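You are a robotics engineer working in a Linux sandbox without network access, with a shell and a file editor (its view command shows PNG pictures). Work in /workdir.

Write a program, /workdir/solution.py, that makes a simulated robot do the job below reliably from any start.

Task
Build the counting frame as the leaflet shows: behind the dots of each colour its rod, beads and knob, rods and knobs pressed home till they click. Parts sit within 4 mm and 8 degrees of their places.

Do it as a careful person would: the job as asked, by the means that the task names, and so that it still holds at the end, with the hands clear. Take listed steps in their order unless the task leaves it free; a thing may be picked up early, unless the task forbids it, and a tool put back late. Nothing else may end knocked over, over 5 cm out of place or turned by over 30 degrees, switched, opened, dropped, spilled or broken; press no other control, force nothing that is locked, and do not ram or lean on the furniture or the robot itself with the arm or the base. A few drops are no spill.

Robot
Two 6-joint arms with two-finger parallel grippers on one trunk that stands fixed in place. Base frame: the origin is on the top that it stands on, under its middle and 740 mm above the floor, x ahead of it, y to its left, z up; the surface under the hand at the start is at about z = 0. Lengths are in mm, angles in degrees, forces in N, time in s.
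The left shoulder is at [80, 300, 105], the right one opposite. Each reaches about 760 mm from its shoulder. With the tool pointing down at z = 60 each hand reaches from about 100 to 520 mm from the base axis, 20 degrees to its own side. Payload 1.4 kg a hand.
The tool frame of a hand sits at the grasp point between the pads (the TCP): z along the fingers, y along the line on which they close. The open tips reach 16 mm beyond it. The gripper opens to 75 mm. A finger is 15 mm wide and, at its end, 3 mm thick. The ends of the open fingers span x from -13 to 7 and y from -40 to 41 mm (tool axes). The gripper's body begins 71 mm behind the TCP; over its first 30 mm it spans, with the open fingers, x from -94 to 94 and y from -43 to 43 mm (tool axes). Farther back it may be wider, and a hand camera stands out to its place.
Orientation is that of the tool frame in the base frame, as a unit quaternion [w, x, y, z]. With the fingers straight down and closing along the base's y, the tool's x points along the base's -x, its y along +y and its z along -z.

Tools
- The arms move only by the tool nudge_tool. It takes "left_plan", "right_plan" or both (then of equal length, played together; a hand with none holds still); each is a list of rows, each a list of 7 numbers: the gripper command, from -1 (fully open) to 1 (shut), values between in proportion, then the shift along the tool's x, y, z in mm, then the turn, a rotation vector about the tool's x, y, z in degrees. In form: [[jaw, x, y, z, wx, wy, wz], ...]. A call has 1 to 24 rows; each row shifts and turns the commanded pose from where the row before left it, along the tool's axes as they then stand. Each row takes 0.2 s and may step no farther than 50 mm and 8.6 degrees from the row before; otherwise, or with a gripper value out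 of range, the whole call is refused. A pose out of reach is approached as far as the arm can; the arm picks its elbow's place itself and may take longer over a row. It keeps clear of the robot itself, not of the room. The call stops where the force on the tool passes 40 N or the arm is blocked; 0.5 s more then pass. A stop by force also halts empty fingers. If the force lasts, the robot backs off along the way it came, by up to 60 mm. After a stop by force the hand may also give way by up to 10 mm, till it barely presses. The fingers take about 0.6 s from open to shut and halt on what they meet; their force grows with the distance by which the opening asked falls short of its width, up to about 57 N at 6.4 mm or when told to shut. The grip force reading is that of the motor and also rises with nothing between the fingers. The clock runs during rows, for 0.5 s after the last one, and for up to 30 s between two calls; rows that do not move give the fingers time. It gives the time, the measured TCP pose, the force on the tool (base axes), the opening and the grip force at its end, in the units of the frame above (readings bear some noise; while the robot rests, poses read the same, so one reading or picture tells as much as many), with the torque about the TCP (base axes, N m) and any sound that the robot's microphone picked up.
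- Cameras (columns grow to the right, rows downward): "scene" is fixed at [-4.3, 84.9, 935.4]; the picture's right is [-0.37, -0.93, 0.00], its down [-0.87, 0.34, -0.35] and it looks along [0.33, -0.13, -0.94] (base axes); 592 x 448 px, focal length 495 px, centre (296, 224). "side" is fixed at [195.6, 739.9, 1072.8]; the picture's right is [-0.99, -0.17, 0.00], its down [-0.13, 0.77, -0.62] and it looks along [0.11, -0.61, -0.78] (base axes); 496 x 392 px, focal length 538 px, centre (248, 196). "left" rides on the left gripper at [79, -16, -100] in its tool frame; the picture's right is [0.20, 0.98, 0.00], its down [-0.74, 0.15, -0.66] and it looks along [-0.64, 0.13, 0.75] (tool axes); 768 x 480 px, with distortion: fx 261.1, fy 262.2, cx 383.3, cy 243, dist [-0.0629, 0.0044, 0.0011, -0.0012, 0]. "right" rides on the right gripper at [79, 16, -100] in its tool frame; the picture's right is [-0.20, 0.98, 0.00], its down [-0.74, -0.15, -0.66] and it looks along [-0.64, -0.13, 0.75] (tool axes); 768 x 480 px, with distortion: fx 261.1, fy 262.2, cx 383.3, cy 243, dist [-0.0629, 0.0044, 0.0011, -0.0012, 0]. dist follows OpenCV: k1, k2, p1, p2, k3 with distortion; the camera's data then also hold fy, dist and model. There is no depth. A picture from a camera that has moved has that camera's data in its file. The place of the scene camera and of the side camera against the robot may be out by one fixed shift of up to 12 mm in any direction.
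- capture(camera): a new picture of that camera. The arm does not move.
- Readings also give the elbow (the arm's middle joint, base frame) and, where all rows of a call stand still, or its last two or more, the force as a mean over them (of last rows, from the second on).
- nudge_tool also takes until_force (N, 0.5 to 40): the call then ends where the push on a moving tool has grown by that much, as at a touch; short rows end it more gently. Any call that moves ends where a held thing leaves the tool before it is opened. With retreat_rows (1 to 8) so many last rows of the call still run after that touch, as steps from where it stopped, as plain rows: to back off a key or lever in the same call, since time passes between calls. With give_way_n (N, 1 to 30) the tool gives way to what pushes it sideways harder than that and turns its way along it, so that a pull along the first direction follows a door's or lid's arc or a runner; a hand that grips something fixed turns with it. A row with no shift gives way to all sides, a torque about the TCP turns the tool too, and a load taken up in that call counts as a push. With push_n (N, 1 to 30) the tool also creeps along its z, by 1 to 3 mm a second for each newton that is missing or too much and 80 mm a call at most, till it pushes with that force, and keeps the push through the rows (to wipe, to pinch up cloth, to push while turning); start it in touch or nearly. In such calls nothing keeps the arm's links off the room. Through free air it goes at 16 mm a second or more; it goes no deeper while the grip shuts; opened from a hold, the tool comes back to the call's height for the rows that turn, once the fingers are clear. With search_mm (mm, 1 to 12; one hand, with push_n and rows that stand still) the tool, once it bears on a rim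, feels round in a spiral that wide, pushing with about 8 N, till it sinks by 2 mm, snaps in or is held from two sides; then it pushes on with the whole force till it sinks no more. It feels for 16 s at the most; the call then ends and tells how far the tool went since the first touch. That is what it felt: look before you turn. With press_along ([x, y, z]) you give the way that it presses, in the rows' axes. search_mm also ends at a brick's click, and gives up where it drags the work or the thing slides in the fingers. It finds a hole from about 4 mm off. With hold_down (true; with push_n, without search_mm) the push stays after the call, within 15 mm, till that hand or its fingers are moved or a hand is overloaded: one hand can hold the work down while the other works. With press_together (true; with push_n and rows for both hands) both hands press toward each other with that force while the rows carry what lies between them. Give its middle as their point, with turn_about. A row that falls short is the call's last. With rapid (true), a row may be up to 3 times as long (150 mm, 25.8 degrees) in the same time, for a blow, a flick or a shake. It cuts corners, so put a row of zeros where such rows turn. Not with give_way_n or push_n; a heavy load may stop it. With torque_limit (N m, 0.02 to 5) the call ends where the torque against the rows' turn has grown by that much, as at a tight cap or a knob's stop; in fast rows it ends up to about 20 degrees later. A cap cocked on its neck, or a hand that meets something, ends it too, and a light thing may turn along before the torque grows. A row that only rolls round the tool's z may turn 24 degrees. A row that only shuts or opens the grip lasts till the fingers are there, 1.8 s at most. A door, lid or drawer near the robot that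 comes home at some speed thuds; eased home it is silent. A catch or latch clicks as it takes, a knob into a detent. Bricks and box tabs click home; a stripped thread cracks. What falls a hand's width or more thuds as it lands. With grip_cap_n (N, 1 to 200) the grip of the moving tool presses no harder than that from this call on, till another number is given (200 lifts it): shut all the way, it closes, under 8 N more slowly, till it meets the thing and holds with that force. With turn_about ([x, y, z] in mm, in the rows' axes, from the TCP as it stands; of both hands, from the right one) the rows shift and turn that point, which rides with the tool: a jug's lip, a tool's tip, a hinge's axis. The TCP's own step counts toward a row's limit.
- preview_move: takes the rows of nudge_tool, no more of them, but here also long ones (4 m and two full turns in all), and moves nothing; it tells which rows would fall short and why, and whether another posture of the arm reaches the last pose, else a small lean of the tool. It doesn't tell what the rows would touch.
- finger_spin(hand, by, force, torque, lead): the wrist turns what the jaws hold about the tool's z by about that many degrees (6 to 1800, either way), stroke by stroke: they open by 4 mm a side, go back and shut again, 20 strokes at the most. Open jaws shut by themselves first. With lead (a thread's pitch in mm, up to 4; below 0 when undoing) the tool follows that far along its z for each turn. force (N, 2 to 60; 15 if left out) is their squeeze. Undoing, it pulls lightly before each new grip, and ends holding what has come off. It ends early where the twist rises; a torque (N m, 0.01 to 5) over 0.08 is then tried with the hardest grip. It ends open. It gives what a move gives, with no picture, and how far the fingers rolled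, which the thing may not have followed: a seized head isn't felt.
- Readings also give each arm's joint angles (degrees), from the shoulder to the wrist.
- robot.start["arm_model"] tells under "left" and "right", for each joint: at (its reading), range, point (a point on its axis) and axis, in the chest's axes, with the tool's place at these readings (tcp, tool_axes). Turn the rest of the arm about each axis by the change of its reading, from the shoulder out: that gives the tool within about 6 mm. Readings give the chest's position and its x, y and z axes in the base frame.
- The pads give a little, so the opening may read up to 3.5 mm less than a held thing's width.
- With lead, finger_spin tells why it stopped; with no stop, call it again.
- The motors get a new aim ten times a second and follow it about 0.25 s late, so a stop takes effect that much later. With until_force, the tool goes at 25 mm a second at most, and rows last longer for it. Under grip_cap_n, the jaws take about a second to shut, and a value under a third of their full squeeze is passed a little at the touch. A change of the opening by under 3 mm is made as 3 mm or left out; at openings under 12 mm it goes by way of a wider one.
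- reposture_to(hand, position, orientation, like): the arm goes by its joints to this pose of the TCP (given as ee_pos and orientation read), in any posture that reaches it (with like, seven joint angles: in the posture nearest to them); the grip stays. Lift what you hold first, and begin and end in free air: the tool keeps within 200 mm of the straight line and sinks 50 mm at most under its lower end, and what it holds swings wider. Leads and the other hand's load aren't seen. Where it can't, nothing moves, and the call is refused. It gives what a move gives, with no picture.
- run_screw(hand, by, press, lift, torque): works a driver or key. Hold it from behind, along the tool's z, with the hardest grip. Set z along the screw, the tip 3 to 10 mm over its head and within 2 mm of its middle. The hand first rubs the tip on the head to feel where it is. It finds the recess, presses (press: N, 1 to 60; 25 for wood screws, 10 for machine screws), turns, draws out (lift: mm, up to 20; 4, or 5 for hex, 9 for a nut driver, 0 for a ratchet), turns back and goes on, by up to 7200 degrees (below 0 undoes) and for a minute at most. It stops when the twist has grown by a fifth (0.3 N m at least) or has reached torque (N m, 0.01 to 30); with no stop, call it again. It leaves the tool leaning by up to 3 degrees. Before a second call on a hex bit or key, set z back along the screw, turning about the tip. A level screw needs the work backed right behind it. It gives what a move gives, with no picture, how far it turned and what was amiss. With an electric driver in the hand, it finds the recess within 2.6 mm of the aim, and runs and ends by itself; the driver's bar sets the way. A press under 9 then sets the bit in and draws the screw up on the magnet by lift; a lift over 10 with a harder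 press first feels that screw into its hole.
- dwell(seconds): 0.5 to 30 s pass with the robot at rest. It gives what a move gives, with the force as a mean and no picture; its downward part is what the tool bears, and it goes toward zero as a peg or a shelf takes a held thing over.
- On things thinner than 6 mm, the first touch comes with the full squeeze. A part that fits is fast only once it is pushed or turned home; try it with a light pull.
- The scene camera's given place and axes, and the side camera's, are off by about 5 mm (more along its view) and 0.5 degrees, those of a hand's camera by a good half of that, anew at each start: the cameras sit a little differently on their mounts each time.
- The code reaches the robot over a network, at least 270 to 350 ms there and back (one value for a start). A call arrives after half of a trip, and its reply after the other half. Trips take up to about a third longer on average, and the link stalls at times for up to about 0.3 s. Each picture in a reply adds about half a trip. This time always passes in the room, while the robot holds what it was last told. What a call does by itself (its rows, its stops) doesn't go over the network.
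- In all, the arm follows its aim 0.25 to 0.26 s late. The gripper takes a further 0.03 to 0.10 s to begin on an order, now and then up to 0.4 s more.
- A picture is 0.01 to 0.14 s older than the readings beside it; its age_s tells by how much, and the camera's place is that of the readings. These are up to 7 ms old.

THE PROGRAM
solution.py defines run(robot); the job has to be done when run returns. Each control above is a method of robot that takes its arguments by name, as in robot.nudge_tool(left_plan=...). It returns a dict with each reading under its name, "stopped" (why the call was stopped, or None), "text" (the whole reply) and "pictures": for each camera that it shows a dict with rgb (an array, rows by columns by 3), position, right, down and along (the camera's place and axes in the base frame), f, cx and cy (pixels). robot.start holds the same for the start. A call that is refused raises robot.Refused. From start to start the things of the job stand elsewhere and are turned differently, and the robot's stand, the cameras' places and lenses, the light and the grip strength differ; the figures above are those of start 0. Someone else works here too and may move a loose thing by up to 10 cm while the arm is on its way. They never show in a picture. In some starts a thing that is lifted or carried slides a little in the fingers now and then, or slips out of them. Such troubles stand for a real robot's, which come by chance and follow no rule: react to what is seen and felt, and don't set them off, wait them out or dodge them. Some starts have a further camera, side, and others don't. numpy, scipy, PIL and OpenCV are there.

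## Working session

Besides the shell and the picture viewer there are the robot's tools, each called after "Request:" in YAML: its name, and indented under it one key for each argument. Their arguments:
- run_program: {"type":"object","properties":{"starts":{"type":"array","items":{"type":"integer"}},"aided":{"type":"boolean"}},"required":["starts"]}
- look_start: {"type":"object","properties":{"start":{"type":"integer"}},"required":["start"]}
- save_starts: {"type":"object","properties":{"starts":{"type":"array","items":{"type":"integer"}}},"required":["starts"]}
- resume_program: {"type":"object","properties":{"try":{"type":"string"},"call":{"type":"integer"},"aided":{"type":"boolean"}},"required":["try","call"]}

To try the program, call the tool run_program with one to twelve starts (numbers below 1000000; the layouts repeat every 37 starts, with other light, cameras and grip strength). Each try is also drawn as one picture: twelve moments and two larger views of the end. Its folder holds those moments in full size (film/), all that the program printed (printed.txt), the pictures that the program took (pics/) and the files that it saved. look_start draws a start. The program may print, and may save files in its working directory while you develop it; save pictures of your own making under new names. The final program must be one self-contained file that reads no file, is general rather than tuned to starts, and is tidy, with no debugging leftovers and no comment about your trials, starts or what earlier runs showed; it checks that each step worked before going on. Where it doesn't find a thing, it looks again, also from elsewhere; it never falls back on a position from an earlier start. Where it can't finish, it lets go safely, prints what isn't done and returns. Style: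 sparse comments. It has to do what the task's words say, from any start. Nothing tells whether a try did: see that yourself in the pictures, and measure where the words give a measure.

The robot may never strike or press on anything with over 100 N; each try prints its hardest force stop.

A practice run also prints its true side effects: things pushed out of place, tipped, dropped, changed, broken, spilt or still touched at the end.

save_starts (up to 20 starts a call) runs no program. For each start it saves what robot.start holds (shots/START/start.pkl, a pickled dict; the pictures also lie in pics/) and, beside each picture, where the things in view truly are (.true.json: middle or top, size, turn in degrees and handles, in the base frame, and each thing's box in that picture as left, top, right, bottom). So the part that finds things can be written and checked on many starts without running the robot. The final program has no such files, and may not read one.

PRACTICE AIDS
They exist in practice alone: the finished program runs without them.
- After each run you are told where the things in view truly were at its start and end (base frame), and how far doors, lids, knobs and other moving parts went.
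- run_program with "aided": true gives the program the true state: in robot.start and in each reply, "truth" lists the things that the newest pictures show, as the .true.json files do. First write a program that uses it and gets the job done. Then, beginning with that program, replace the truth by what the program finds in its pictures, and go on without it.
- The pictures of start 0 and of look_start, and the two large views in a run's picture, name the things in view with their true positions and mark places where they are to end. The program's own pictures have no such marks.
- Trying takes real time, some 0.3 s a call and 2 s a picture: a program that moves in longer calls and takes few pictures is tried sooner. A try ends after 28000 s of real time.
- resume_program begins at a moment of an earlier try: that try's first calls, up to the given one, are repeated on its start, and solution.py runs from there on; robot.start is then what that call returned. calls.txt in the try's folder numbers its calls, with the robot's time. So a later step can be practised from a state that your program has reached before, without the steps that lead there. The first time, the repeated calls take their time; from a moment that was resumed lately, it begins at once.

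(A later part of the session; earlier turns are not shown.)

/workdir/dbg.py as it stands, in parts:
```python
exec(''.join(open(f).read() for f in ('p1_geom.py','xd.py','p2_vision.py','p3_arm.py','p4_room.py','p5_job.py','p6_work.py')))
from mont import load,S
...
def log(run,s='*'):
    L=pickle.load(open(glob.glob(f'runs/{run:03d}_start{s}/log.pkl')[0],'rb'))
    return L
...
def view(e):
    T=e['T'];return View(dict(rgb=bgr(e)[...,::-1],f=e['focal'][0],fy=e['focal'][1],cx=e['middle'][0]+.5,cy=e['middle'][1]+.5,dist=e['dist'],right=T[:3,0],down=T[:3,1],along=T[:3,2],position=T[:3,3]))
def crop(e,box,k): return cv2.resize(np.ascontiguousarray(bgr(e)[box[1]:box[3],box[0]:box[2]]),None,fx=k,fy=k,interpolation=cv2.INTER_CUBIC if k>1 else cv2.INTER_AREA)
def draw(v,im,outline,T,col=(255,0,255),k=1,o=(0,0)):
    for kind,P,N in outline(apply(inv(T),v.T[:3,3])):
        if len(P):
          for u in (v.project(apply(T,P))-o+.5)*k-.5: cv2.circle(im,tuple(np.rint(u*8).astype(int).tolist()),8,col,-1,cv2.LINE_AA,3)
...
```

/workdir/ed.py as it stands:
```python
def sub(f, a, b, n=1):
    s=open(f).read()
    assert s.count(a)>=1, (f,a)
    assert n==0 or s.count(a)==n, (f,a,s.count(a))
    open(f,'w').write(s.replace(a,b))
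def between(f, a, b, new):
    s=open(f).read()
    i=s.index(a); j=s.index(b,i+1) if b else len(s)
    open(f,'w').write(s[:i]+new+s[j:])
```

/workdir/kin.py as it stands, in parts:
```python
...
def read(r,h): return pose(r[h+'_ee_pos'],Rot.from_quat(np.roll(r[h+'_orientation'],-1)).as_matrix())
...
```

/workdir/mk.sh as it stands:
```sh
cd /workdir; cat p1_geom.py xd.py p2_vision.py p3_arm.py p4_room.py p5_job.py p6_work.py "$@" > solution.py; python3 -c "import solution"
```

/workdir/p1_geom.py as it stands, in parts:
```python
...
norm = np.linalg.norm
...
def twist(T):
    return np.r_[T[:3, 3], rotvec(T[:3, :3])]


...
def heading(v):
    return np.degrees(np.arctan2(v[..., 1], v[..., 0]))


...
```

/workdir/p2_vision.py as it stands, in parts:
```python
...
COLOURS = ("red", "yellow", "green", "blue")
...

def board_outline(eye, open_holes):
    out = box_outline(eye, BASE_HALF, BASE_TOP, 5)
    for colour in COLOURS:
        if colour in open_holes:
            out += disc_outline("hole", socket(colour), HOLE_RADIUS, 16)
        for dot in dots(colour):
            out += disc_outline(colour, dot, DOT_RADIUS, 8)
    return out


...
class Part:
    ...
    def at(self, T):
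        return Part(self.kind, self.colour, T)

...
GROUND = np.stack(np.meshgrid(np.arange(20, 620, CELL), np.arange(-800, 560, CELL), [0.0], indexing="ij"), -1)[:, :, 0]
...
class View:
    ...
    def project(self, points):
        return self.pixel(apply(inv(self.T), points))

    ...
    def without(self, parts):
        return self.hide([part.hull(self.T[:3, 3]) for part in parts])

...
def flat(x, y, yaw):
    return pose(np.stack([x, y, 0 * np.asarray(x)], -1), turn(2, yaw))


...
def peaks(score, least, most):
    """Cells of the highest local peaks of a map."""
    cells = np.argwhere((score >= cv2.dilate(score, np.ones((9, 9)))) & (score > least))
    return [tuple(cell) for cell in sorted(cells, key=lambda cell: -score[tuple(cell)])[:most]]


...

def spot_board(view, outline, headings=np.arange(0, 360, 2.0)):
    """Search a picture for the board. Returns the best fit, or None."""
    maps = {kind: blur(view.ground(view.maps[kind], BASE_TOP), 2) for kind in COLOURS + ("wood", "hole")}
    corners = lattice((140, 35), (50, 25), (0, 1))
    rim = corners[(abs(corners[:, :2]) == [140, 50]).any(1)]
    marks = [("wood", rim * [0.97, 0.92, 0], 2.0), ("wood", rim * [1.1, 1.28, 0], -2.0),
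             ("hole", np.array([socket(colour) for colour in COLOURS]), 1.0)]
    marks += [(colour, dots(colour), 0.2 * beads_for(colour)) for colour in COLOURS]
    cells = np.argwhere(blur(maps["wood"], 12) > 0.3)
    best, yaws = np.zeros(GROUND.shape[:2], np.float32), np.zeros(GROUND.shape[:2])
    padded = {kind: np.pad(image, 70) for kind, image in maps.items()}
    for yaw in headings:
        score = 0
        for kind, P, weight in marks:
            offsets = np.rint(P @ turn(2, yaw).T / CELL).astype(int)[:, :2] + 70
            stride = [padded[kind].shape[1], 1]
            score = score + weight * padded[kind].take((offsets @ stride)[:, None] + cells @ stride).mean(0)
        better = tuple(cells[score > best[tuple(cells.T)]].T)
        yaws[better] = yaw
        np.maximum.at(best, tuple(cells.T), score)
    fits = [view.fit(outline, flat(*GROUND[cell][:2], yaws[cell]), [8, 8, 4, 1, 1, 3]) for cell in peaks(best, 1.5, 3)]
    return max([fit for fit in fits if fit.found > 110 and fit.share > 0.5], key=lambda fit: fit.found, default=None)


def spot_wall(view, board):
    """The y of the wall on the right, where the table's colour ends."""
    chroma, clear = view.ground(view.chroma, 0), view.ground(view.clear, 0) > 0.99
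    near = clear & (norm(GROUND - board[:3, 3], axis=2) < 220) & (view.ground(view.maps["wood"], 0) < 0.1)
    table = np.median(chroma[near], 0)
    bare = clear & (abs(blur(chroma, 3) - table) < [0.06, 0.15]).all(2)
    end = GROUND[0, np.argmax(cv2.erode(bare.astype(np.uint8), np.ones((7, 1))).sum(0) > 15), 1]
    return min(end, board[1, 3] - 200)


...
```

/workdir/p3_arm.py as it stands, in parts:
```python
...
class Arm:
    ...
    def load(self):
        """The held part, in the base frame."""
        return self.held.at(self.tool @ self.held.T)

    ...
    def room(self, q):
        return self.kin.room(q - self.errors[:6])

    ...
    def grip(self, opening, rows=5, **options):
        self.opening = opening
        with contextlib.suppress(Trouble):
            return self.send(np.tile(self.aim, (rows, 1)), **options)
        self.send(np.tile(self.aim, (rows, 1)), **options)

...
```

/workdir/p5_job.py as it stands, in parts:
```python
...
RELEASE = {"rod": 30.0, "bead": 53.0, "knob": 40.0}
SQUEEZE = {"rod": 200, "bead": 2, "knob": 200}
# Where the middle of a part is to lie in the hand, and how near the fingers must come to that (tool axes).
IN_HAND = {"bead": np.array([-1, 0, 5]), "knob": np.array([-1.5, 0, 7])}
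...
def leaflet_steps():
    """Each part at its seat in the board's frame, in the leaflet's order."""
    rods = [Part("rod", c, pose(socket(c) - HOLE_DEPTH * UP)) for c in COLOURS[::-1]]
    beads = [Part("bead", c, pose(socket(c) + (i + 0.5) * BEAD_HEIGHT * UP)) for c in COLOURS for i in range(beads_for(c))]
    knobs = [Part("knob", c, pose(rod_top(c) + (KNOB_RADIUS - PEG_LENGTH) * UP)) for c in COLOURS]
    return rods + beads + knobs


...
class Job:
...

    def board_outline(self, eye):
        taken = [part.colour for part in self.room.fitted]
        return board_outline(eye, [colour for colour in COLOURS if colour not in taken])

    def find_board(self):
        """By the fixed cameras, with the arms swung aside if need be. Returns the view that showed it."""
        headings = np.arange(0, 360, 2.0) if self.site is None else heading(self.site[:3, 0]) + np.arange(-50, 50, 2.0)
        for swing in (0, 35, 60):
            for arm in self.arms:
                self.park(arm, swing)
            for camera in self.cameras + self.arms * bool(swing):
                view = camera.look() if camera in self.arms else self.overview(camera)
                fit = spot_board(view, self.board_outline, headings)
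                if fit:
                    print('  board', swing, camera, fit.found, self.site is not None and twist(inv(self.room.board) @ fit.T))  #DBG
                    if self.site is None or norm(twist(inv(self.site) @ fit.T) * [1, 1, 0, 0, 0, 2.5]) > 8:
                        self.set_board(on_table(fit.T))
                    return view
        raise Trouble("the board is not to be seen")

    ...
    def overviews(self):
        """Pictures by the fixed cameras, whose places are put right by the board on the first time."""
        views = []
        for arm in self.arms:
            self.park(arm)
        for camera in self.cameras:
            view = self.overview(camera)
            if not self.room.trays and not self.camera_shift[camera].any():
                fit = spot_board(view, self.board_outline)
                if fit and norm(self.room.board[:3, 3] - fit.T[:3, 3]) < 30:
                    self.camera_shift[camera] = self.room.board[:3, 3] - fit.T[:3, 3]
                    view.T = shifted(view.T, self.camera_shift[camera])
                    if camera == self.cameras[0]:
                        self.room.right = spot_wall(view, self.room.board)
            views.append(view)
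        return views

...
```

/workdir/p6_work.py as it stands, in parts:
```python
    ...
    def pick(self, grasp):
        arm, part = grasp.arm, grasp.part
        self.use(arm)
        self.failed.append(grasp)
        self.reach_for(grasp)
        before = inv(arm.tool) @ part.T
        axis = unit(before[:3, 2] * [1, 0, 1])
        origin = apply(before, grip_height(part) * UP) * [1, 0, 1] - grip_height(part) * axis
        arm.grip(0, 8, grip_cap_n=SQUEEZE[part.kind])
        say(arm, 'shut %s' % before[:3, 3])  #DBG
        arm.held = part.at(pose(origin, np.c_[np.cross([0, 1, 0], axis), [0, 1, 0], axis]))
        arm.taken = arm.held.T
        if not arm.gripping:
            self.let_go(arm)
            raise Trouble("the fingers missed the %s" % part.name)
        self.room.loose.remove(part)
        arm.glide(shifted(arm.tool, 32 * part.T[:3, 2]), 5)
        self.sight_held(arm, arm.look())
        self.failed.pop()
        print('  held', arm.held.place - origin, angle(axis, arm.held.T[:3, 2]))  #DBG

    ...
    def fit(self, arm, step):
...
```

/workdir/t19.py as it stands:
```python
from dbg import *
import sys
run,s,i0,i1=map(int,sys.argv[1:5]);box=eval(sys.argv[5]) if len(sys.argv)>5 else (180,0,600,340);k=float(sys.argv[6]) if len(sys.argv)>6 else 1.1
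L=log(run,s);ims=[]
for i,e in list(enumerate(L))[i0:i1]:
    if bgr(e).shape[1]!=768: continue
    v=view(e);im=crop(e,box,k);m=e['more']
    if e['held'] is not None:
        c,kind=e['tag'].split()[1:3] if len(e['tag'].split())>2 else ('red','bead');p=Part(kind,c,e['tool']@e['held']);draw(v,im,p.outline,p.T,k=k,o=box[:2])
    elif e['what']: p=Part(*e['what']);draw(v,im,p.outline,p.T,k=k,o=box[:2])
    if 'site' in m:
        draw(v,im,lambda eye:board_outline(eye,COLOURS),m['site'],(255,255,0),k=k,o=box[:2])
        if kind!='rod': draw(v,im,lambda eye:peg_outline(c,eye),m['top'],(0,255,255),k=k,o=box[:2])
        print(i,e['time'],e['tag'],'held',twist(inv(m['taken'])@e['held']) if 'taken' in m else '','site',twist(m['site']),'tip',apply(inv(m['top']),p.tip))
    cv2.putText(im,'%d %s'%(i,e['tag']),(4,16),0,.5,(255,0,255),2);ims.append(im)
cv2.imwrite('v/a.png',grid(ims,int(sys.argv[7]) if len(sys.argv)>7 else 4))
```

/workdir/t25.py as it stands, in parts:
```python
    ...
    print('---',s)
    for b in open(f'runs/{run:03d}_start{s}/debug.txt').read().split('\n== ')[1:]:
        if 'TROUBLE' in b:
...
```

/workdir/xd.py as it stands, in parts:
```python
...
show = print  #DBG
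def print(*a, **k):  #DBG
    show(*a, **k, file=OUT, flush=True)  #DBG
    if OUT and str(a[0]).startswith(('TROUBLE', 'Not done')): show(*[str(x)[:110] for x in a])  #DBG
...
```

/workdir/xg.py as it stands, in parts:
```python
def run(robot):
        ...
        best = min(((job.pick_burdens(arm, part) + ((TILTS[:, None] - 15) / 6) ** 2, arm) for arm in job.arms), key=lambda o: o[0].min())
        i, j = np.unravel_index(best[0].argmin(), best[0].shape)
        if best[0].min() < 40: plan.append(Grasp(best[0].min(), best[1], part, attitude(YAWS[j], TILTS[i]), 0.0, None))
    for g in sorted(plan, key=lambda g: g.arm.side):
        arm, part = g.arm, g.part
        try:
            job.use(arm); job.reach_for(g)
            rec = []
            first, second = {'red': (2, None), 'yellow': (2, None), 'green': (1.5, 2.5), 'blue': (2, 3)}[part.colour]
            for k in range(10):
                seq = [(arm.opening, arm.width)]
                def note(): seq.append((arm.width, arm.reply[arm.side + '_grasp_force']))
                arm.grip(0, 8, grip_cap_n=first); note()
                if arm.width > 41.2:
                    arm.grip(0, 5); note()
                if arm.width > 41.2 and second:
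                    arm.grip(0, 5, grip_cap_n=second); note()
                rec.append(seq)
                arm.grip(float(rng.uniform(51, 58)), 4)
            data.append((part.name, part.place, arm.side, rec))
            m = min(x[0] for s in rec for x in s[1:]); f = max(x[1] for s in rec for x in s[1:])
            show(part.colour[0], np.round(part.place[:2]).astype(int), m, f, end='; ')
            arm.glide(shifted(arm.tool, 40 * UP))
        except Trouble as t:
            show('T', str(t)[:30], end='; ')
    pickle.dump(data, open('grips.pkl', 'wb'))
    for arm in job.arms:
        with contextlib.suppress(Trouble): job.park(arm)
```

```bash
cd /workdir; python3 - <<'E'
import pickle,glob
for s in (9,14,19):
    C=pickle.load(open(f'runs/032_start{s}/calls.pkl','rb'));cur=[];prev=None
    for c in C:
        if c[2] in (45,39.5): cur.append(c)
        elif cur:
            print(s,cur[0][1][0],' '.join('%s%.1f:%.1f/%.1f%s'%('' if i and cur[i-1][2]==x[2] else '(%g)'%x[2],x[0]-cur[0][0],x[3],x[4],'*' if any('left the' in t for t in x[7]) else '') for i,x in enumerate(cur[:6])));cur=[]
E
```

```text
9 r (45)0.0:44.7/0.2 (39.5)1.6:39.5/0.0* 3.4:39.5/0.7 6.3:39.8/2.1 12.8:39.8/2.5 17.1:39.8/2.6
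9 r (45)0.0:44.7/0.1 (39.5)1.3:38.2/3.0* 3.2:38.2/3.0 6.5:38.2/2.8 13.2:38.2/2.6 15.2:38.2/2.6
9 r (45)0.0:45.0/0.0 (39.5)1.7:39.5/2.1* 3.5:39.5/1.8 6.4:39.5/2.1 13.1:39.5/2.0 15.1:39.5/2.4
9 r (45)0.0:45.5/0.1 (39.5)2.1:39.8/2.1 5.1:39.8/1.7 11.6:39.8/1.9 14.4:39.8/1.4 18.8:39.8/1.8
9 r (45)0.0:45.0/0.7 (39.5)1.8:38.5/3.2* 3.7:38.5/3.2 7.0:38.5/3.0 12.3:38.5/3.5 18.0:38.5/3.3
9 r (45)0.0:44.5/0.1 (39.5)1.9:39.8/1.1 5.2:39.8/1.6 11.6:39.8/1.6 14.6:39.8/1.7 19.0:39.8/2.1
9 r (45)0.0:45.2/0.1 (39.5)1.6:39.5/2.7* 3.5:39.5/2.5 6.5:39.5/2.5 13.0:39.5/2.5 17.1:39.5/2.2
9 r (45)0.0:44.7/0.4 (39.5)1.2:32.0/12.1* 3.1:39.5/0.5
9 r (45)0.0:44.7/1.0 (39.5)1.7:38.5/3.1* 3.7:38.5/3.0 6.6:38.5/3.4 13.2:38.5/3.3 16.4:38.5/3.2
9 r (45)0.0:45.2/0.1 (39.5)1.8:39.5/0.3* 3.7:39.5/0.5
9 r (45)0.0:45.5/0.2 (39.5)2.2:39.8/1.1 5.2:39.8/0.6 9.0:39.8/1.0 14.8:39.8/1.3 19.1:39.8/0.8
9 r (45)0.0:44.7/0.1 (39.5)1.9:39.3/2.2* 3.7:39.3/2.6 6.6:39.3/2.6 13.0:39.3/2.2 16.3:39.3/2.1
14 l (45)0.0:44.9/0.1 (39.5)1.2:38.2/2.8* 3.1:38.2/3.7 6.0:38.2/3.0 12.2:38.2/3.3 16.3:38.2/3.0
14 r (45)0.0:44.9/0.0 (39.5)2.1:39.0/2.9* 4.0:38.6/2.1 7.3:38.6/1.6 12.7:38.6/2.0 18.0:38.6/2.5
14 l (45)0.0:45.2/0.1 (39.5)1.2:37.8/2.9* 3.1:37.8/2.7 6.3:37.8/2.5 13.0:37.8/2.3 15.0:37.8/2.3
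14 l (45)0.0:44.9/0.2 (39.5)1.1:38.2/4.3* 3.0:38.2/2.8 5.9:38.2/3.0 9.7:38.2/3.1 15.3:38.2/3.7
14 l (45)0.0:45.2/0.0 (39.5)2.6:39.8/0.0
14 l (45)0.0:44.9/0.1 (39.5)2.3:37.8/1.3 5.5:37.8/0.6 11.5:37.8/1.0 14.8:37.8/0.6 19.2:37.8/1.3
14 r (45)0.0:44.5/0.2 (39.5)1.2:37.1/3.4* 3.2:39.8/0.0
14 r (45)0.0:44.9/0.2 (39.5)1.9:37.8/1.3 5.2:37.8/0.7 11.7:37.8/0.9 15.0:37.8/1.3 19.1:37.8/0.8
14 l (45)0.0:44.9/0.3 (39.5)1.4:37.4/3.7* 3.2:38.2/3.1 6.5:38.2/3.3 13.1:38.2/2.5 14.4:38.2/3.0
14 l (45)0.0:45.2/0.1 (39.5)1.2:37.8/2.2* 3.1:37.8/2.6 6.0:37.8/2.7 9.8:37.8/2.4 15.1:37.8/2.2
14 l (45)0.0:44.9/0.9 (39.5)2.1:39.8/2.0 3.9:39.8/1.2* 5.8:39.8/1.6 12.3:39.8/1.9 15.6:39.8/1.9
14 l (45)0.0:44.9/0.3 (39.5)2.0:38.2/2.7 5.3:38.2/2.5 11.8:38.2/2.8 13.1:38.2/3.3 17.6:38.2/3.4
14 l (45)0.0:45.2/0.5 (39.5)1.2:38.6/3.8* 3.5:39.4/0.9 6.8:39.4/1.6 13.3:39.4/0.8 17.8:39.4/1.1
19 l (45)0.0:45.1/0.0 (39.5)1.3:38.4/1.9* 3.2:38.4/2.9 6.0:38.4/1.8 9.8:38.4/2.8 15.5:38.4/2.8
19 r (45)0.0:44.9/0.1 (39.5)1.3:38.6/3.1* 3.2:38.6/2.9 6.4:38.6/3.3 13.2:38.6/1.9 15.2:38.6/2.7
19 l (45)0.0:45.4/0.5 (39.5)2.5:40.8/0.2
19 l (45)0.0:45.1/0.4 (39.5)1.1:37.2/4.5* 3.4:35.8/6.9 6.6:40.1/0.5 9.0:40.1/0.9 12.2:40.1/0.4
19 l (45)0.0:45.1/0.1 (39.5)1.2:38.2/1.6* 3.1:38.2/2.0 5.9:38.2/1.5 9.6:38.2/2.0 15.2:38.2/1.6
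19 r (45)0.0:44.6/0.1 (39.5)1.7:37.9/2.8* 3.5:37.9/3.2 6.9:37.9/1.8 13.6:37.9/2.4 19.3:37.9/2.0
19 l (45)0.0:45.1/0.1 (39.5)1.4:39.6/2.1* 3.2:39.6/2.3 6.5:39.6/2.0 11.8:39.6/2.6 17.1:39.6/2.2
19 l (45)0.0:44.6/0.3 (39.5)2.0:32.4/12.0* 3.9:39.4/1.3 6.7:39.4/0.9 13.3:39.4/1.5 14.6:39.4/1.3
19 r (45)0.0:44.9/0.0 (39.5)1.3:38.4/2.5* 3.2:38.2/2.0 6.0:38.2/1.4 12.5:38.2/2.3 16.9:38.2/2.1
19 r (45)0.0:45.1/0.4 (39.5)1.1:37.2/4.4* 2.9:38.9/2.9 6.2:38.9/2.2 12.6:38.9/2.4 18.3:38.9/2.4
19 l (45)0.0:45.1/0.1 (39.5)1.5:39.6/1.9* 3.3:39.6/2.2 6.2:39.6/2.2 10.1:39.6/2.3 14.5:39.6/2.3
19 r (45)0.0:45.1/0.0 (39.5)1.6:38.4/2.4* 3.5:38.4/3.3 6.7:38.4/2.4 10.7:38.4/2.9 16.0:38.4/3.0
19 l (45)0.0:45.6/0.0 (39.5)1.7:38.6/4.0* 3.5:38.6/4.3 6.3:38.6/4.0 10.1:38.4/2.8 13.0:38.4/3.7
19 r (45)0.0:45.4/0.0 (39.5)2.1:39.6/2.1 5.3:39.6/1.9 9.5:39.6/2.1 14.7:39.6/1.9 19.0:39.6/1.9
```

```bash
cd /workdir; python3 - <<'E'
from ed import *
between('xg.py',"            first, second =","            data.append",'''            pol = 'ABCDE'[(len(data) + int(rng.integers(1) )) % 5]
            for k in range(14):
                seq = [(arm.opening, arm.width)]
                def note(): seq.append((arm.width, arm.reply[arm.side + '_grasp_force']))
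                if pol in 'AB':
                    arm.grip(47, 3); arm.grip(38.5 if pol == 'A' else 39, 5, grip_cap_n=2 if pol == 'A' else 3.5); note()
                    arm.grip(arm.opening, 3); note()
                elif pol == 'C':
                    arm.grip(38.5, 6, grip_cap_n=3); note()
                    arm.grip(arm.opening, 3); note()
                else:
                    if pol == 'E': arm.grip(47, 3)
                    arm.grip(0, 8 if pol == 'D' else 5, grip_cap_n=1 if pol == 'D' else 1.5); note()
                    if arm.width > 41.5:
                        arm.grip(0, 4, grip_cap_n=2.5); note()
                rec.append(seq)
                arm.grip(float(rng.uniform(52, 58)), 3)
''')
sub('xg.py',"data.append((part.name, part.place, arm.side, rec))","data.append((pol + part.name, part.place, arm.side, rec))")
sub('xg.py',"show(part.colour[0],","show(pol, part.colour[0],")
E
sh mk.sh xg.py
```

```text
(no output)
```

Request:
run_program:
  starts: [12,14,19,16]
  aided: true

```text
start 12: the program ran to its end; ended at 1384 s after 663 calls; force stops 0; side effects: count bead green1 broken; count bead blue1 broken; picture: runs/034_start12/film.png
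truly, at the start (base frame, mm): counting frame base middle [268.0, -151.0, 18.0], turned -159.0 degrees; red dough bead middle [314.0, 146.0, 22.0], turned 96.0 degrees; yellow dough bead middle [271.0, -346.0, 22.0], turned 133.0 degrees; yellow dough bead middle [169.0, 128.0, 22.0], turned -76.0 degrees; green dough bead middle [243.0, 134.0, 22.0], turned -170.0 degrees; green dough bead middle [389.0, 152.0, 22.0], turned -29.0 degrees; green dough bead middle [270.0, -425.0, 22.0], turned 102.0 degrees; blue dough bead middle [174.0, 45.0, 22.0], turned -123.0 degrees; blue dough bead middle [252.0, 51.0, 22.0], turned 18.0 degrees; blue dough bead middle [395.0, 71.0, 22.0], turned 159.0 degrees; blue dough bead middle [322.0, 63.0, 22.0], turned -60.0 degrees; red rod middle [479.0, -423.0, 43.0], turned -94.0 degrees; red knob middle [342.0, -431.0, 20.0], turned -94.0 degrees; yellow rod middle [485.0, -327.0, 60.0], turned -94.0 degrees; yellow knob middle [413.0, -355.0, 20.0], turned -94.0 degrees; green rod middle [476.0, -471.0, 77.0], turned -94.0 degrees
truly, at the end (base frame, mm): counting frame base middle [268.0, -151.0, 18.0], turned -159.0 degrees; red dough bead middle [315.0, 146.0, 22.0], turned 87.0 degrees; yellow dough bead middle [271.0, -347.0, 22.0], turned 136.0 degrees; yellow dough bead middle [168.0, 128.0, 22.0], turned -87.0 degrees; green dough bead middle [243.0, 134.0, 22.0], turned -165.0 degrees; green dough bead middle [389.0, 153.0, 22.0], turned -33.0 degrees; green dough bead middle [270.0, -424.0, 22.0], turned 105.0 degrees; blue dough bead middle [174.0, 45.0, 22.0], turned -126.0 degrees; blue dough bead middle [253.0, 51.0, 22.0], turned 16.0 degrees; blue dough bead middle [395.0, 70.0, 22.0], turned 157.0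 degrees; blue dough bead middle [322.0, 64.0, 22.0], turned -54.0 degrees; red rod middle [479.0, -423.0, 43.0], turned -94.0 degrees; red knob middle [342.0, -431.0, 20.0], turned -94.0 degrees; yellow rod middle [485.0, -327.0, 60.0], turned -94.0 degrees; yellow knob middle [413.0, -355.0, 20.0], turned -94.0 degrees; green rod middle [476.0, -471.0, 77.0], turned -94.0 degrees
A g [394 149] 38.0 3.2; B b [178  39] 37.3 4.3; C b [400  66] 37.0 4.8; D r [320 143] 35.3 5.6; E y [174 127] 37.0 3.8; A y [ 272 -348] 37.3 4.7; B g [248 132] 37.3 1.2; C g [ 270 -427] 37.0 3.7; D b [327  61] 35.6 4.9; E b [257  50] 37.3 4.6;

start 14: the program ran to its end; ended at 1331 s after 627 calls; force stops 0; side effects: count bead yellow1 broken; count bead yellow2 broken; count bead green2 broken; count bead blue2 broken; count bead blue4 broken; picture: runs/034_start14/film.png
truly, at the start (base frame, mm): counting frame base middle [273.0, -15.0, 18.0], turned -169.0 degrees; red dough bead middle [387.0, 297.0, 22.0], turned 90.0 degrees; yellow dough bead middle [212.0, -287.0, 22.0], turned 137.0 degrees; yellow dough bead middle [241.0, 295.0, 22.0], turned -82.0 degrees; green dough bead middle [315.0, 293.0, 22.0], turned -176.0 degrees; green dough bead middle [462.0, 294.0, 22.0], turned -35.0 degrees; green dough bead middle [216.0, -366.0, 22.0], turned 106.0 degrees; blue dough bead middle [237.0, 213.0, 22.0], turned -129.0 degrees; blue dough bead middle [315.0, 210.0, 22.0], turned 12.0 degrees; blue dough bead middle [459.0, 213.0, 22.0], turned 153.0 degrees; blue dough bead middle [385.0, 214.0, 22.0], turned -66.0 degrees; red rod middle [425.0, -353.0, 43.0], turned -90.0 degrees; red knob middle [288.0, -368.0, 20.0], turned -90.0 degrees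; yellow rod middle [425.0, -257.0, 60.0], turned -90.0 degrees; yellow knob middle [355.0, -288.0, 20.0], turned -90.0 degrees; green rod middle [425.0, -399.0, 77.0], turned -90.0 degrees
truly, at the end (base frame, mm): counting frame base middle [273.0, -15.0, 18.0], turned -169.0 degrees; red dough bead middle [388.0, 297.0, 22.0], turned 88.0 degrees; yellow dough bead middle [213.0, -287.0, 22.0], turned 136.0 degrees; yellow dough bead middle [241.0, 294.0, 22.0], turned -75.0 degrees; green dough bead middle [315.0, 291.0, 22.0], turned -171.0 degrees; green dough bead middle [463.0, 294.0, 22.0], turned -44.0 degrees; green dough bead middle [215.0, -366.0, 22.0], turned 106.0 degrees; blue dough bead middle [237.0, 213.0, 22.0], turned -129.0 degrees; blue dough bead middle [315.0, 208.0, 22.0], turned 13.0 degrees; blue dough bead middle [459.0, 213.0, 22.0], turned 156.0 degrees; blue dough bead middle [386.0, 213.0, 22.0], turned -62.0 degrees; red rod middle [425.0, -353.0, 43.0], turned -90.0 degrees; red knob middle [288.0, -368.0, 20.0], turned -90.0 degrees; yellow rod middle [425.0, -257.0, 60.0], turned -90.0 degrees; yellow knob middle [355.0, -288.0, 20.0], turned -90.0 degrees; green rod middle [425.0, -401.0, 77.0], turned -90.0 degrees
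A r [398 294] 38.2 3.6; B y [252 294] 37.4 4.0; C g [472 291] 37.1 3.5; D g [325 291] 36.3 4.8; E b [468 209] 38.6 3.9; A b [396 211] 37.4 3.8; T the left arm was stopped: stop; B b [325 207] 37.4 1.6; C y [ 215 -290] 37.1 2.5; D g [ 219 -369] 41.0 2.4;

start 19: the program ran to its end; ended at 1282 s after 619 calls; force stops 0; side effects: count bead yellow1 broken; count bead yellow2 broken; count bead blue4 is still touched; picture: runs/034_start19/film.png
truly, at the start (base frame, mm): counting frame base middle [365.0, -32.0, 18.0], turned -102.0 degrees; red dough bead middle [415.0, 289.0, 22.0], turned 90.0 degrees; yellow dough bead middle [253.0, -277.0, 22.0], turned 137.0 degrees; yellow dough bead middle [268.0, 287.0, 22.0], turned -82.0 degrees; green dough bead middle [342.0, 285.0, 22.0], turned -176.0 degrees; green dough bead middle [490.0, 286.0, 22.0], turned -35.0 degrees; green dough bead middle [257.0, -356.0, 22.0], turned 106.0 degrees; blue dough bead middle [264.0, 204.0, 22.0], turned -129.0 degrees; blue dough bead middle [343.0, 202.0, 22.0], turned 12.0 degrees; blue dough bead middle [487.0, 205.0, 22.0], turned 153.0 degrees; blue dough bead middle [413.0, 206.0, 22.0], turned -66.0 degrees; red rod middle [465.0, -342.0, 43.0], turned -90.0 degrees; red knob middle [328.0, -357.0, 20.0], turned -90.0 degrees; yellow rod middle [466.0, -246.0, 60.0], turned -90.0 degrees; yellow knob middle [396.0, -278.0, 20.0], turned -90.0 degrees; green knob middle [331.0, -280.0, 20.0], turned -90.0 degrees
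truly, at the end (base frame, mm): counting frame base middle [365.0, -32.0, 18.0], turned -102.0 degrees; red dough bead middle [415.0, 287.0, 22.0], turned 90.0 degrees; yellow dough bead middle [253.0, -278.0, 22.0], turned 144.0 degrees; yellow dough bead middle [268.0, 288.0, 22.0], turned -84.0 degrees; green dough bead middle [342.0, 285.0, 22.0], turned -170.0 degrees; green dough bead middle [491.0, 287.0, 22.0], turned -40.0 degrees; green dough bead middle [257.0, -355.0, 22.0], turned 100.0 degrees; blue dough bead middle [265.0, 204.0, 22.0], turned -127.0 degrees; blue dough bead middle [355.0, 230.0, 22.0], turned 16.0 degrees; blue dough bead middle [486.0, 204.0, 22.0], turned 155.0 degrees; blue dough bead middle [301.0, 300.0, 428.0], turned -69.0 degrees; red rod middle [465.0, -342.0, 43.0], turned -90.0 degrees; red knob middle [328.0, -357.0, 20.0], turned -90.0 degrees; yellow rod middle [466.0, -246.0, 60.0], turned -90.0 degrees; yellow knob middle [396.0, -278.0, 20.0], turned -90.0 degrees; green rod middle [465.0, -390.0, 77.0], turned -90.0 degrees
A r [424 292] 38.4 3.5; B y [279 290] 37.2 3.2; T the left arm was stopped: stop; C g [353 288] 37.4 3.9; D b [275 203] 36.5 11.3; E b [366 231] 37.4 4.2; A b [496 208] 38.6 2.5; T the left arm was stopped: stop; B y [ 268 -277] 37.4 3.2; C g [ 273 -359] 37.4 4.0;

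start 16: the program ran to its end; ended at 1251 s after 624 calls; force stops 0; side effects: count bead yellow1 broken; count bead green1 broken; count bead green2 broken; picture: runs/034_start16/film.png
truly, at the start (base frame, mm): counting frame base middle [226.0, -38.0, 18.0], turned -22.0 degrees; red dough bead middle [359.0, 271.0, 22.0], turned 80.0 degrees; yellow dough bead middle [182.0, -288.0, 22.0], turned 139.0 degrees; yellow dough bead middle [214.0, 294.0, 22.0], turned -92.0 degrees; green dough bead middle [286.0, 279.0, 22.0], turned 174.0 degrees; green dough bead middle [432.0, 255.0, 22.0], turned -45.0 degrees; green dough bead middle [189.0, -367.0, 22.0], turned 108.0 degrees; blue dough bead middle [196.0, 214.0, 22.0], turned -139.0 degrees; blue dough bead middle [272.0, 197.0, 22.0], turned 2.0 degrees; blue dough bead middle [415.0, 176.0, 22.0], turned 143.0 degrees; blue dough bead middle [343.0, 189.0, 22.0], turned -76.0 degrees; red rod middle [397.0, -344.0, 43.0], turned -88.0 degrees; red knob middle [261.0, -365.0, 20.0], turned -88.0 degrees; yellow rod middle [394.0, -248.0, 60.0], turned -88.0 degrees; yellow knob middle [325.0, -283.0, 20.0], turned -88.0 degrees; green rod middle [399.0, -392.0, 77.0], turned -88.0 degrees
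truly, at the end (base frame, mm): counting frame base middle [226.0, -38.0, 18.0], turned -22.0 degrees; red dough bead middle [341.0, 247.0, 22.0], turned 80.0 degrees; yellow dough bead middle [182.0, -288.0, 22.0], turned 134.0 degrees; yellow dough bead middle [215.0, 294.0, 22.0], turned -85.0 degrees; green dough bead middle [287.0, 281.0, 22.0], turned 165.0 degrees; green dough bead middle [433.0, 256.0, 22.0], turned -51.0 degrees; green dough bead middle [189.0, -366.0, 22.0], turned 108.0 degrees; blue dough bead middle [196.0, 214.0, 22.0], turned -145.0 degrees; blue dough bead middle [273.0, 198.0, 22.0], turned 5.0 degrees; blue dough bead middle [415.0, 175.0, 22.0], turned 145.0 degrees; blue dough bead middle [343.0, 190.0, 22.0], turned -70.0 degrees; red rod middle [397.0, -344.0, 43.0], turned -88.0 degrees; red knob middle [261.0, -365.0, 20.0], turned -88.0 degrees; yellow rod middle [394.0, -248.0, 60.0], turned -88.0 degrees; yellow knob middle [325.0, -283.0, 20.0], turned -88.0 degrees; green rod middle [399.0, -392.0, 77.0], turned -88.0 degrees
T the red bead is not where it w; A y [199 294] 36.7 2.7; T the left arm was stopped: stop; B g [418 258] 37.8 3.3; C b [403 178] 38.2 4.0; D b [330 191] 37.8 4.7; E b [261 199] 37.1 5.3; A b [183 214] 37.8 3.9; B y [ 174 -289] 37.8 3.8; C g [ 181 -368] 37.8 5.2;
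```

```bash
cd /workdir; python3 - <<'E'
import pickle,glob,numpy as np
R={}
for s in (12,14,19,16):
    for name,place,side,rec in pickle.load(open(f'runs/034_start{s}/grips.pkl','rb')):
        R.setdefault(name[0],[]).append((s,name,side,rec))
for p in 'DE':
    for s,name,side,rec in R[p]:
        print(s,name[:4],side[0],' '.join('>'.join('%.1f/%.1f'%tuple(x) for x in seq[1:]) for seq in rec))
for p in 'ABCDE':
    w=[seq[1][0] for s,n,side,rec in R[p] for seq in rec];w2=[seq[-1][0] for s,n,side,rec in R[p] for seq in rec]
    print(p,len(w),np.histogram(w,np.arange(33,47))[0],np.histogram(w2,np.arange(33,47))[0])
E
```

```text
12 Dred r 44.2/0.4>38.3/2.8 44.6/0.5>36.3/5.6 42.6/0.9>37.6/4.0 44.6/0.7>39.9/4.8 44.2/1.0>35.6/5.2 41.9/0.6>37.0/4.2 43.2/1.0>39.3/2.1 41.6/1.8>37.0/3.9 43.2/1.7>39.6/1.8 43.6/1.0>38.3/2.3 43.6/1.3>35.3/5.6 42.6/0.8>38.9/1.7 40.9/0.9 43.2/1.1>35.6/5.3
12 Dblu r 38.9/2.3 44.2/1.5>39.3/2.5 41.6/1.6>38.0/3.1 42.2/2.2>35.6/4.9 41.2/3.3 41.2/3.1 43.6/1.3>38.6/4.4 41.2/3.1 43.6/0.4>38.6/3.9 43.6/3.0>43.6/3.0 41.2/4.4 42.9/4.1>42.9/4.3 41.6/4.3>41.6/4.4 41.2/4.2
14 Dgre l 42.1/0.8>38.6/2.8 39.4/2.6 42.5/0.5>37.1/4.2 42.1/1.1>36.3/4.8 39.8/1.4 37.8/2.7 44.1/1.2>38.2/3.0 41.3/1.2 38.2/1.6 41.3/1.0 39.4/1.9 39.0/2.1 41.3/0.5 39.4/2.0
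14 Dgre r 43.3/1.7>43.3/1.6 42.5/2.2>42.5/2.3 41.0/2.2 43.3/2.2>43.3/1.8 42.9/1.9>42.9/1.5 43.3/1.9>43.3/2.4 43.7/2.0>43.7/1.7 41.0/1.9 43.3/1.6>43.3/1.7 41.7/2.3>41.3/1.7 41.0/1.7 43.3/1.3>43.3/1.1 42.5/1.8>42.5/1.8 41.0/2.3
19 Dblu l 37.2/4.4 40.3/1.6 42.5/0.4>37.9/3.5 38.6/2.8 41.3/11.3 39.6/1.9 42.7/0.8>38.9/2.9 39.1/2.6 39.4/2.5 44.4/0.0>36.5/4.7 42.7/0.6>37.9/3.4 38.4/2.3 40.3/1.6 39.8/2.3
16 Dblu l 44.1/0.7>40.6/1.8 42.5/1.1>37.8/4.7 42.1/0.9>38.2/4.6 44.5/1.0>40.6/2.0 42.9/1.2>38.6/3.2 42.9/1.6>38.2/3.7 42.5/0.6>38.2/3.6 43.3/0.9>39.8/2.6 40.2/2.1 42.1/1.1>38.2/3.6 42.1/0.9>37.8/4.6 40.2/1.9 42.1/0.8>37.8/4.1 44.1/0.8>40.2/1.9
12 Eyel r 42.9/0.9>38.3/2.6 43.6/1.0>38.6/3.3 43.6/1.9>38.6/3.1 43.6/1.2>38.3/2.8 41.6/1.8>37.0/3.8 43.2/1.6>39.6/2.1 42.9/1.1>38.0/2.6 42.2/1.0>37.0/3.6 38.9/2.1 38.0/1.9 38.0/2.9 38.3/2.4 38.3/2.7 39.6/2.1
12 Eblu r 39.9/2.5 38.0/3.7 37.6/3.5 39.3/2.5 37.6/4.1 41.9/1.3>37.3/4.6 39.9/1.2 39.6/2.4 41.9/0.6>37.6/3.5 40.3/1.5 41.6/1.3>38.0/3.0 38.0/4.0 39.3/2.3 41.6/0.6>38.0/3.6
14 Eblu l 41.3/1.5 43.7/1.2>38.6/1.7 41.0/2.8 39.4/3.4 42.9/2.8>42.9/2.5 42.5/3.4>42.5/2.7 41.7/2.8>42.1/3.3 42.5/3.0>42.5/3.5 41.0/3.9 42.5/1.6>42.5/3.3 41.7/2.2>41.7/1.6 43.3/2.7>43.3/3.2 41.0/2.9 42.1/1.4>42.1/1.8
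19 Eblu l 42.0/0.3>37.4/3.7 38.2/2.7 38.2/3.4 37.4/4.0 39.6/1.5 39.6/2.1 41.8/0.9>37.4/4.2 41.8/1.1>37.4/3.9 37.7/3.5 39.4/2.0 39.6/2.5 39.8/2.0 40.3/1.4 39.6/1.9
16 Eblu l 41.7/2.1>37.8/4.5 38.6/3.3 38.2/4.2 41.3/1.7 40.6/2.1 42.1/1.1>37.4/5.1 38.2/4.3 42.5/1.3>38.2/4.0 39.8/2.5 42.1/1.0>37.8/4.9 38.2/3.6 40.2/3.0 42.1/0.8>38.2/4.3 41.7/1.5>37.1/5.3
A 112 [ 0  0  0  1 11 32 23 17 11  8  8  1  0] [ 0  0  0  2 11 33 20 17 11  8  9  1  0]
B 112 [ 0  0  0  0 25 46 37  4  0  0  0  0  0] [ 0  0  0  0 26 46 36  4  0  0  0  0  0]
C 112 [ 0  0  0  0 37 46 17  0  7  5  0  0  0] [ 0  0  0  0 38 47 15  0  7  5  0  0  0]
D 84 [ 0  0  0  0  2  4  9  5 18 21 15 10  0] [ 0  0  4  3 11 18 14  8 15  4  7  0  0]
E 70 [ 0  0  0  0  4 13 14  4 16 13  6  0  0] [ 0  0  0  0 15 23 15  4  6  6  1  0  0]
```

```bash
cd /workdir; python3 - <<'E'
from ed import *
sub('p5_job.py','SQUEEZE = {"rod": 200, "bead": 2, "knob": 200}\n','# Caps on the grip force, tried in turn till the pads have sunk in: the beads are soft, and dent.\nSQUEEZES = {"rod": [200], "bead": [1.3, 2, 2.6], "knob": [200]}\n')
sub('p6_work.py','''        arm.grip(0, 8, grip_cap_n=SQUEEZE[part.kind])
''','''        for cap in SQUEEZES[part.kind]:
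            arm.grip(0, 8, grip_cap_n=cap)
            if arm.width < 2 * part.radius - 3.6:
                break
''')
sub('p2_vision.py','def spot_board(view, outline, headings=np.arange(0, 360, 2.0)):','def spot_board(view, fitted=(), headings=np.arange(0, 360, 2.0)):')
between('p2_vision.py','    fits = [view.fit(outline, flat(*GROUND[cell][:2], yaws[cell])','def spot_wall','''    guesses = [flat(*GROUND[cell][:2], yaws[cell]) for cell in peaks(best, 1.5, 4)]
    outline = functools.partial(board_outline, fitted=fitted)
    fits = [view.without([part.at(T @ part.T) for part in fitted]).fit(outline, T, [8, 8, 4, 1, 1, 3]) for T in guesses]
    spot_board.fits = fits  #DBG
    return max([fit for fit in fits if fit.found > 110 and fit.share > 0.5], key=lambda fit: fit.found, default=None)


''')
sub('p2_vision.py','def board_outline(eye, open_holes):','def board_outline(eye, fitted=()):')
sub('p2_vision.py','        if colour in open_holes:','        if all(part.colour != colour for part in fitted):')
between('p5_job.py','    def board_outline(self, eye):','    def find_board','''    def board_outline(self, eye):
        return board_outline(eye, self.room.fitted)

''')
sub('p5_job.py','spot_board(view, self.board_outline, headings)','spot_board(view, self.room.fitted, headings)')
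sub('p5_job.py','spot_board(view, self.board_outline)','spot_board(view, self.room.fitted)')
sub('t19.py','board_outline(eye,COLOURS)','board_outline(eye)')
E
cat > t41.py <<'E'
from dbg import *
import sys
np.set_printoptions(precision=1,suppress=True,linewidth=200)
steps=leaflet_steps()
for run,s in [(32,21),(32,19),(32,24),(32,20),(30,10),(30,12),(30,16),(31,20)]:
    L=log(run,s);t=open(f'runs/{run:03d}_start{s}/debug.txt').read()
    import re
    marks=[(float(b.split('\n')[0].split('[')[0 if 'via' not in b.split('\n')[0] else 1].split()[-1]),' '.join(b.split()[:2])) for b in t.split('\n== ')[1:]]
    site=None;last=0
    for i,e in enumerate(L):
        if 'site' in e['more']: site=e['more']['site']
        if e['tag'] in('scene','side') and site is not None and e['time']>700 and i>last:
            name=[n for tt,n in marks if tt<e['time']][-1];k=[x.name for x in steps].index(name)
            v=view(e);spot_board(v,steps[:k],heading(site[:3,0])+np.arange(-50,50,2.))
            show(run,s,i,e['tag'],name,[(int(f.found),int(f.seen),int(norm(f.T[:2,3]-site[:2,3]))) for f in spot_board.fits])
            if e['tag']=='side' or L[min(i+1,len(L)-1)]['tag']!='side': last=i+12
E
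python3 t41.py
```

```text
32 21 245 scene blue knob []
32 21 246 side blue knob [(84, 223, 90), (14, 241, 81), (20, 214, 64), (122, 230, 43)]
32 21 259 scene blue knob []
32 21 260 side blue knob [(86, 225, 90), (20, 238, 80), (19, 211, 65), (123, 228, 43)]
32 19 84 scene yellow bead [(268, 268, 2), (112, 268, 70), (119, 258, 60), (230, 240, 3)]
32 19 100 scene yellow bead [(268, 268, 2), (112, 268, 70), (118, 258, 60), (229, 240, 3)]
32 19 232 scene red knob [(234, 235, 3), (83, 229, 31), (26, 217, 79), (95, 247, 53)]
32 24 120 scene blue bead [(245, 261, 0), (74, 243, 26), (35, 259, 64)]
32 24 240 scene blue knob [(232, 248, 2), (66, 236, 27), (22, 247, 64)]
32 20 64 scene yellow bead [(263, 266, 1), (119, 248, 311), (121, 274, 57)]
32 20 112 scene green bead [(261, 264, 2), (72, 265, 23), (35, 274, 36), (31, 262, 58)]
32 20 142 scene green bead [(260, 264, 1), (35, 261, 60)]
32 20 156 scene green bead [(261, 264, 1), (36, 260, 59)]
32 20 170 scene green bead [(261, 264, 1), (35, 261, 60)]
32 20 183 scene green bead [(261, 264, 1), (36, 260, 59)]
32 20 184 side green bead [(134, 210, 18)]
30 10 112 scene green bead [(169, 261, 1), (93, 263, 67), (80, 256, 136), (71, 258, 68)]
30 10 140 scene green bead [(174, 261, 2), (92, 262, 71), (79, 259, 140)]
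30 10 141 side green bead [(93, 196, 30), (157, 196, 1), (95, 207, 63), (71, 173, 125)]
30 10 161 scene green bead [(172, 263, 2), (92, 261, 68), (77, 260, 135)]
30 10 176 scene green bead [(175, 262, 1), (91, 263, 66), (79, 261, 135)]
30 12 140 scene blue bead [(36, 252, 24), (97, 231, 206)]
30 12 165 scene blue bead [(168, 259, 1)]
30 12 178 scene blue bead [(160, 261, 1)]
30 12 179 side blue bead [(59, 205, 53), (212, 216, 3), (19, 220, 16), (17, 207, 127)]
30 16 123 scene blue bead [(215, 263, 3), (96, 254, 243), (32, 264, 45), (98, 232, 493)]
30 16 138 scene blue bead [(215, 263, 3), (97, 254, 243), (32, 264, 45), (97, 226, 494)]
30 16 187 scene blue bead [(211, 263, 2), (35, 255, 60), (66, 265, 25), (95, 230, 492)]
31 20 53 scene red bead [(271, 274, 2), (123, 260, 312), (107, 274, 73)]
31 20 77 scene yellow bead [(264, 266, 2), (122, 251, 312), (122, 273, 54)]
31 20 91 scene yellow bead [(264, 266, 2), (122, 251, 312), (123, 273, 54)]
31 20 105 scene yellow bead [(264, 266, 2), (123, 251, 312), (122, 273, 54)]
31 20 163 scene green bead [(262, 264, 3), (70, 267, 21), (88, 273, 331), (34, 259, 57)]
31 20 231 scene red knob [(234, 237, 4), (32, 240, 49)]
31 20 245 scene red knob [(234, 237, 4), (32, 240, 49)]
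31 20 260 scene red knob [(234, 237, 4), (33, 240, 49)]
31 20 274 scene red knob [(234, 237, 4), (32, 240, 50)]
```

```bash
cd /workdir; python3 - <<'E'
from dbg import *
steps=leaflet_steps()
L=log(32,21);site=L[244]['more']['site'];e=L[246];v=view(e)
spot_board(v,steps[:17],heading(site[:3,0])+np.arange(-50,50,2.))
u=v.project(site[None,:3,3])[0].astype(int);box=(u[0]-80,u[1]-100,u[0]+80,u[1]+80);k=4
ims=[]
for T in (site,spot_board.fits[3].T):
    im=crop(e,box,k);draw(v,im,lambda eye:board_outline(eye,steps),T,k=k,o=box[:2]);ims.append(im);show(twist(T))
ims.append(cv2.resize((v.maps['wood'][box[1]:box[3],box[0]:box[2],None].repeat(3,2)*255).astype(np.uint8),None,fx=k,fy=k))
cv2.imwrite('v/a.png',np.hstack(ims))
tr=e['truth'];tr=tr['things'] if isinstance(tr,dict) else tr
show([t for t in tr if 'base' in t['name']])
E
```

```text
[ 191.9  -262.19   -0.25    0.06    0.87  -88.25]
[ 191.14 -218.68   -3.16   -0.73    1.16  -90.82]
[{'name': 'counting frame base', 'centre': [180.0, -269.0, 18.0], 'size': [290.0, 110.0, 36.0], 'yaw': -91.0, 'tilt': 0, 'foot_top_z': [0.0, 36.0]}]
```

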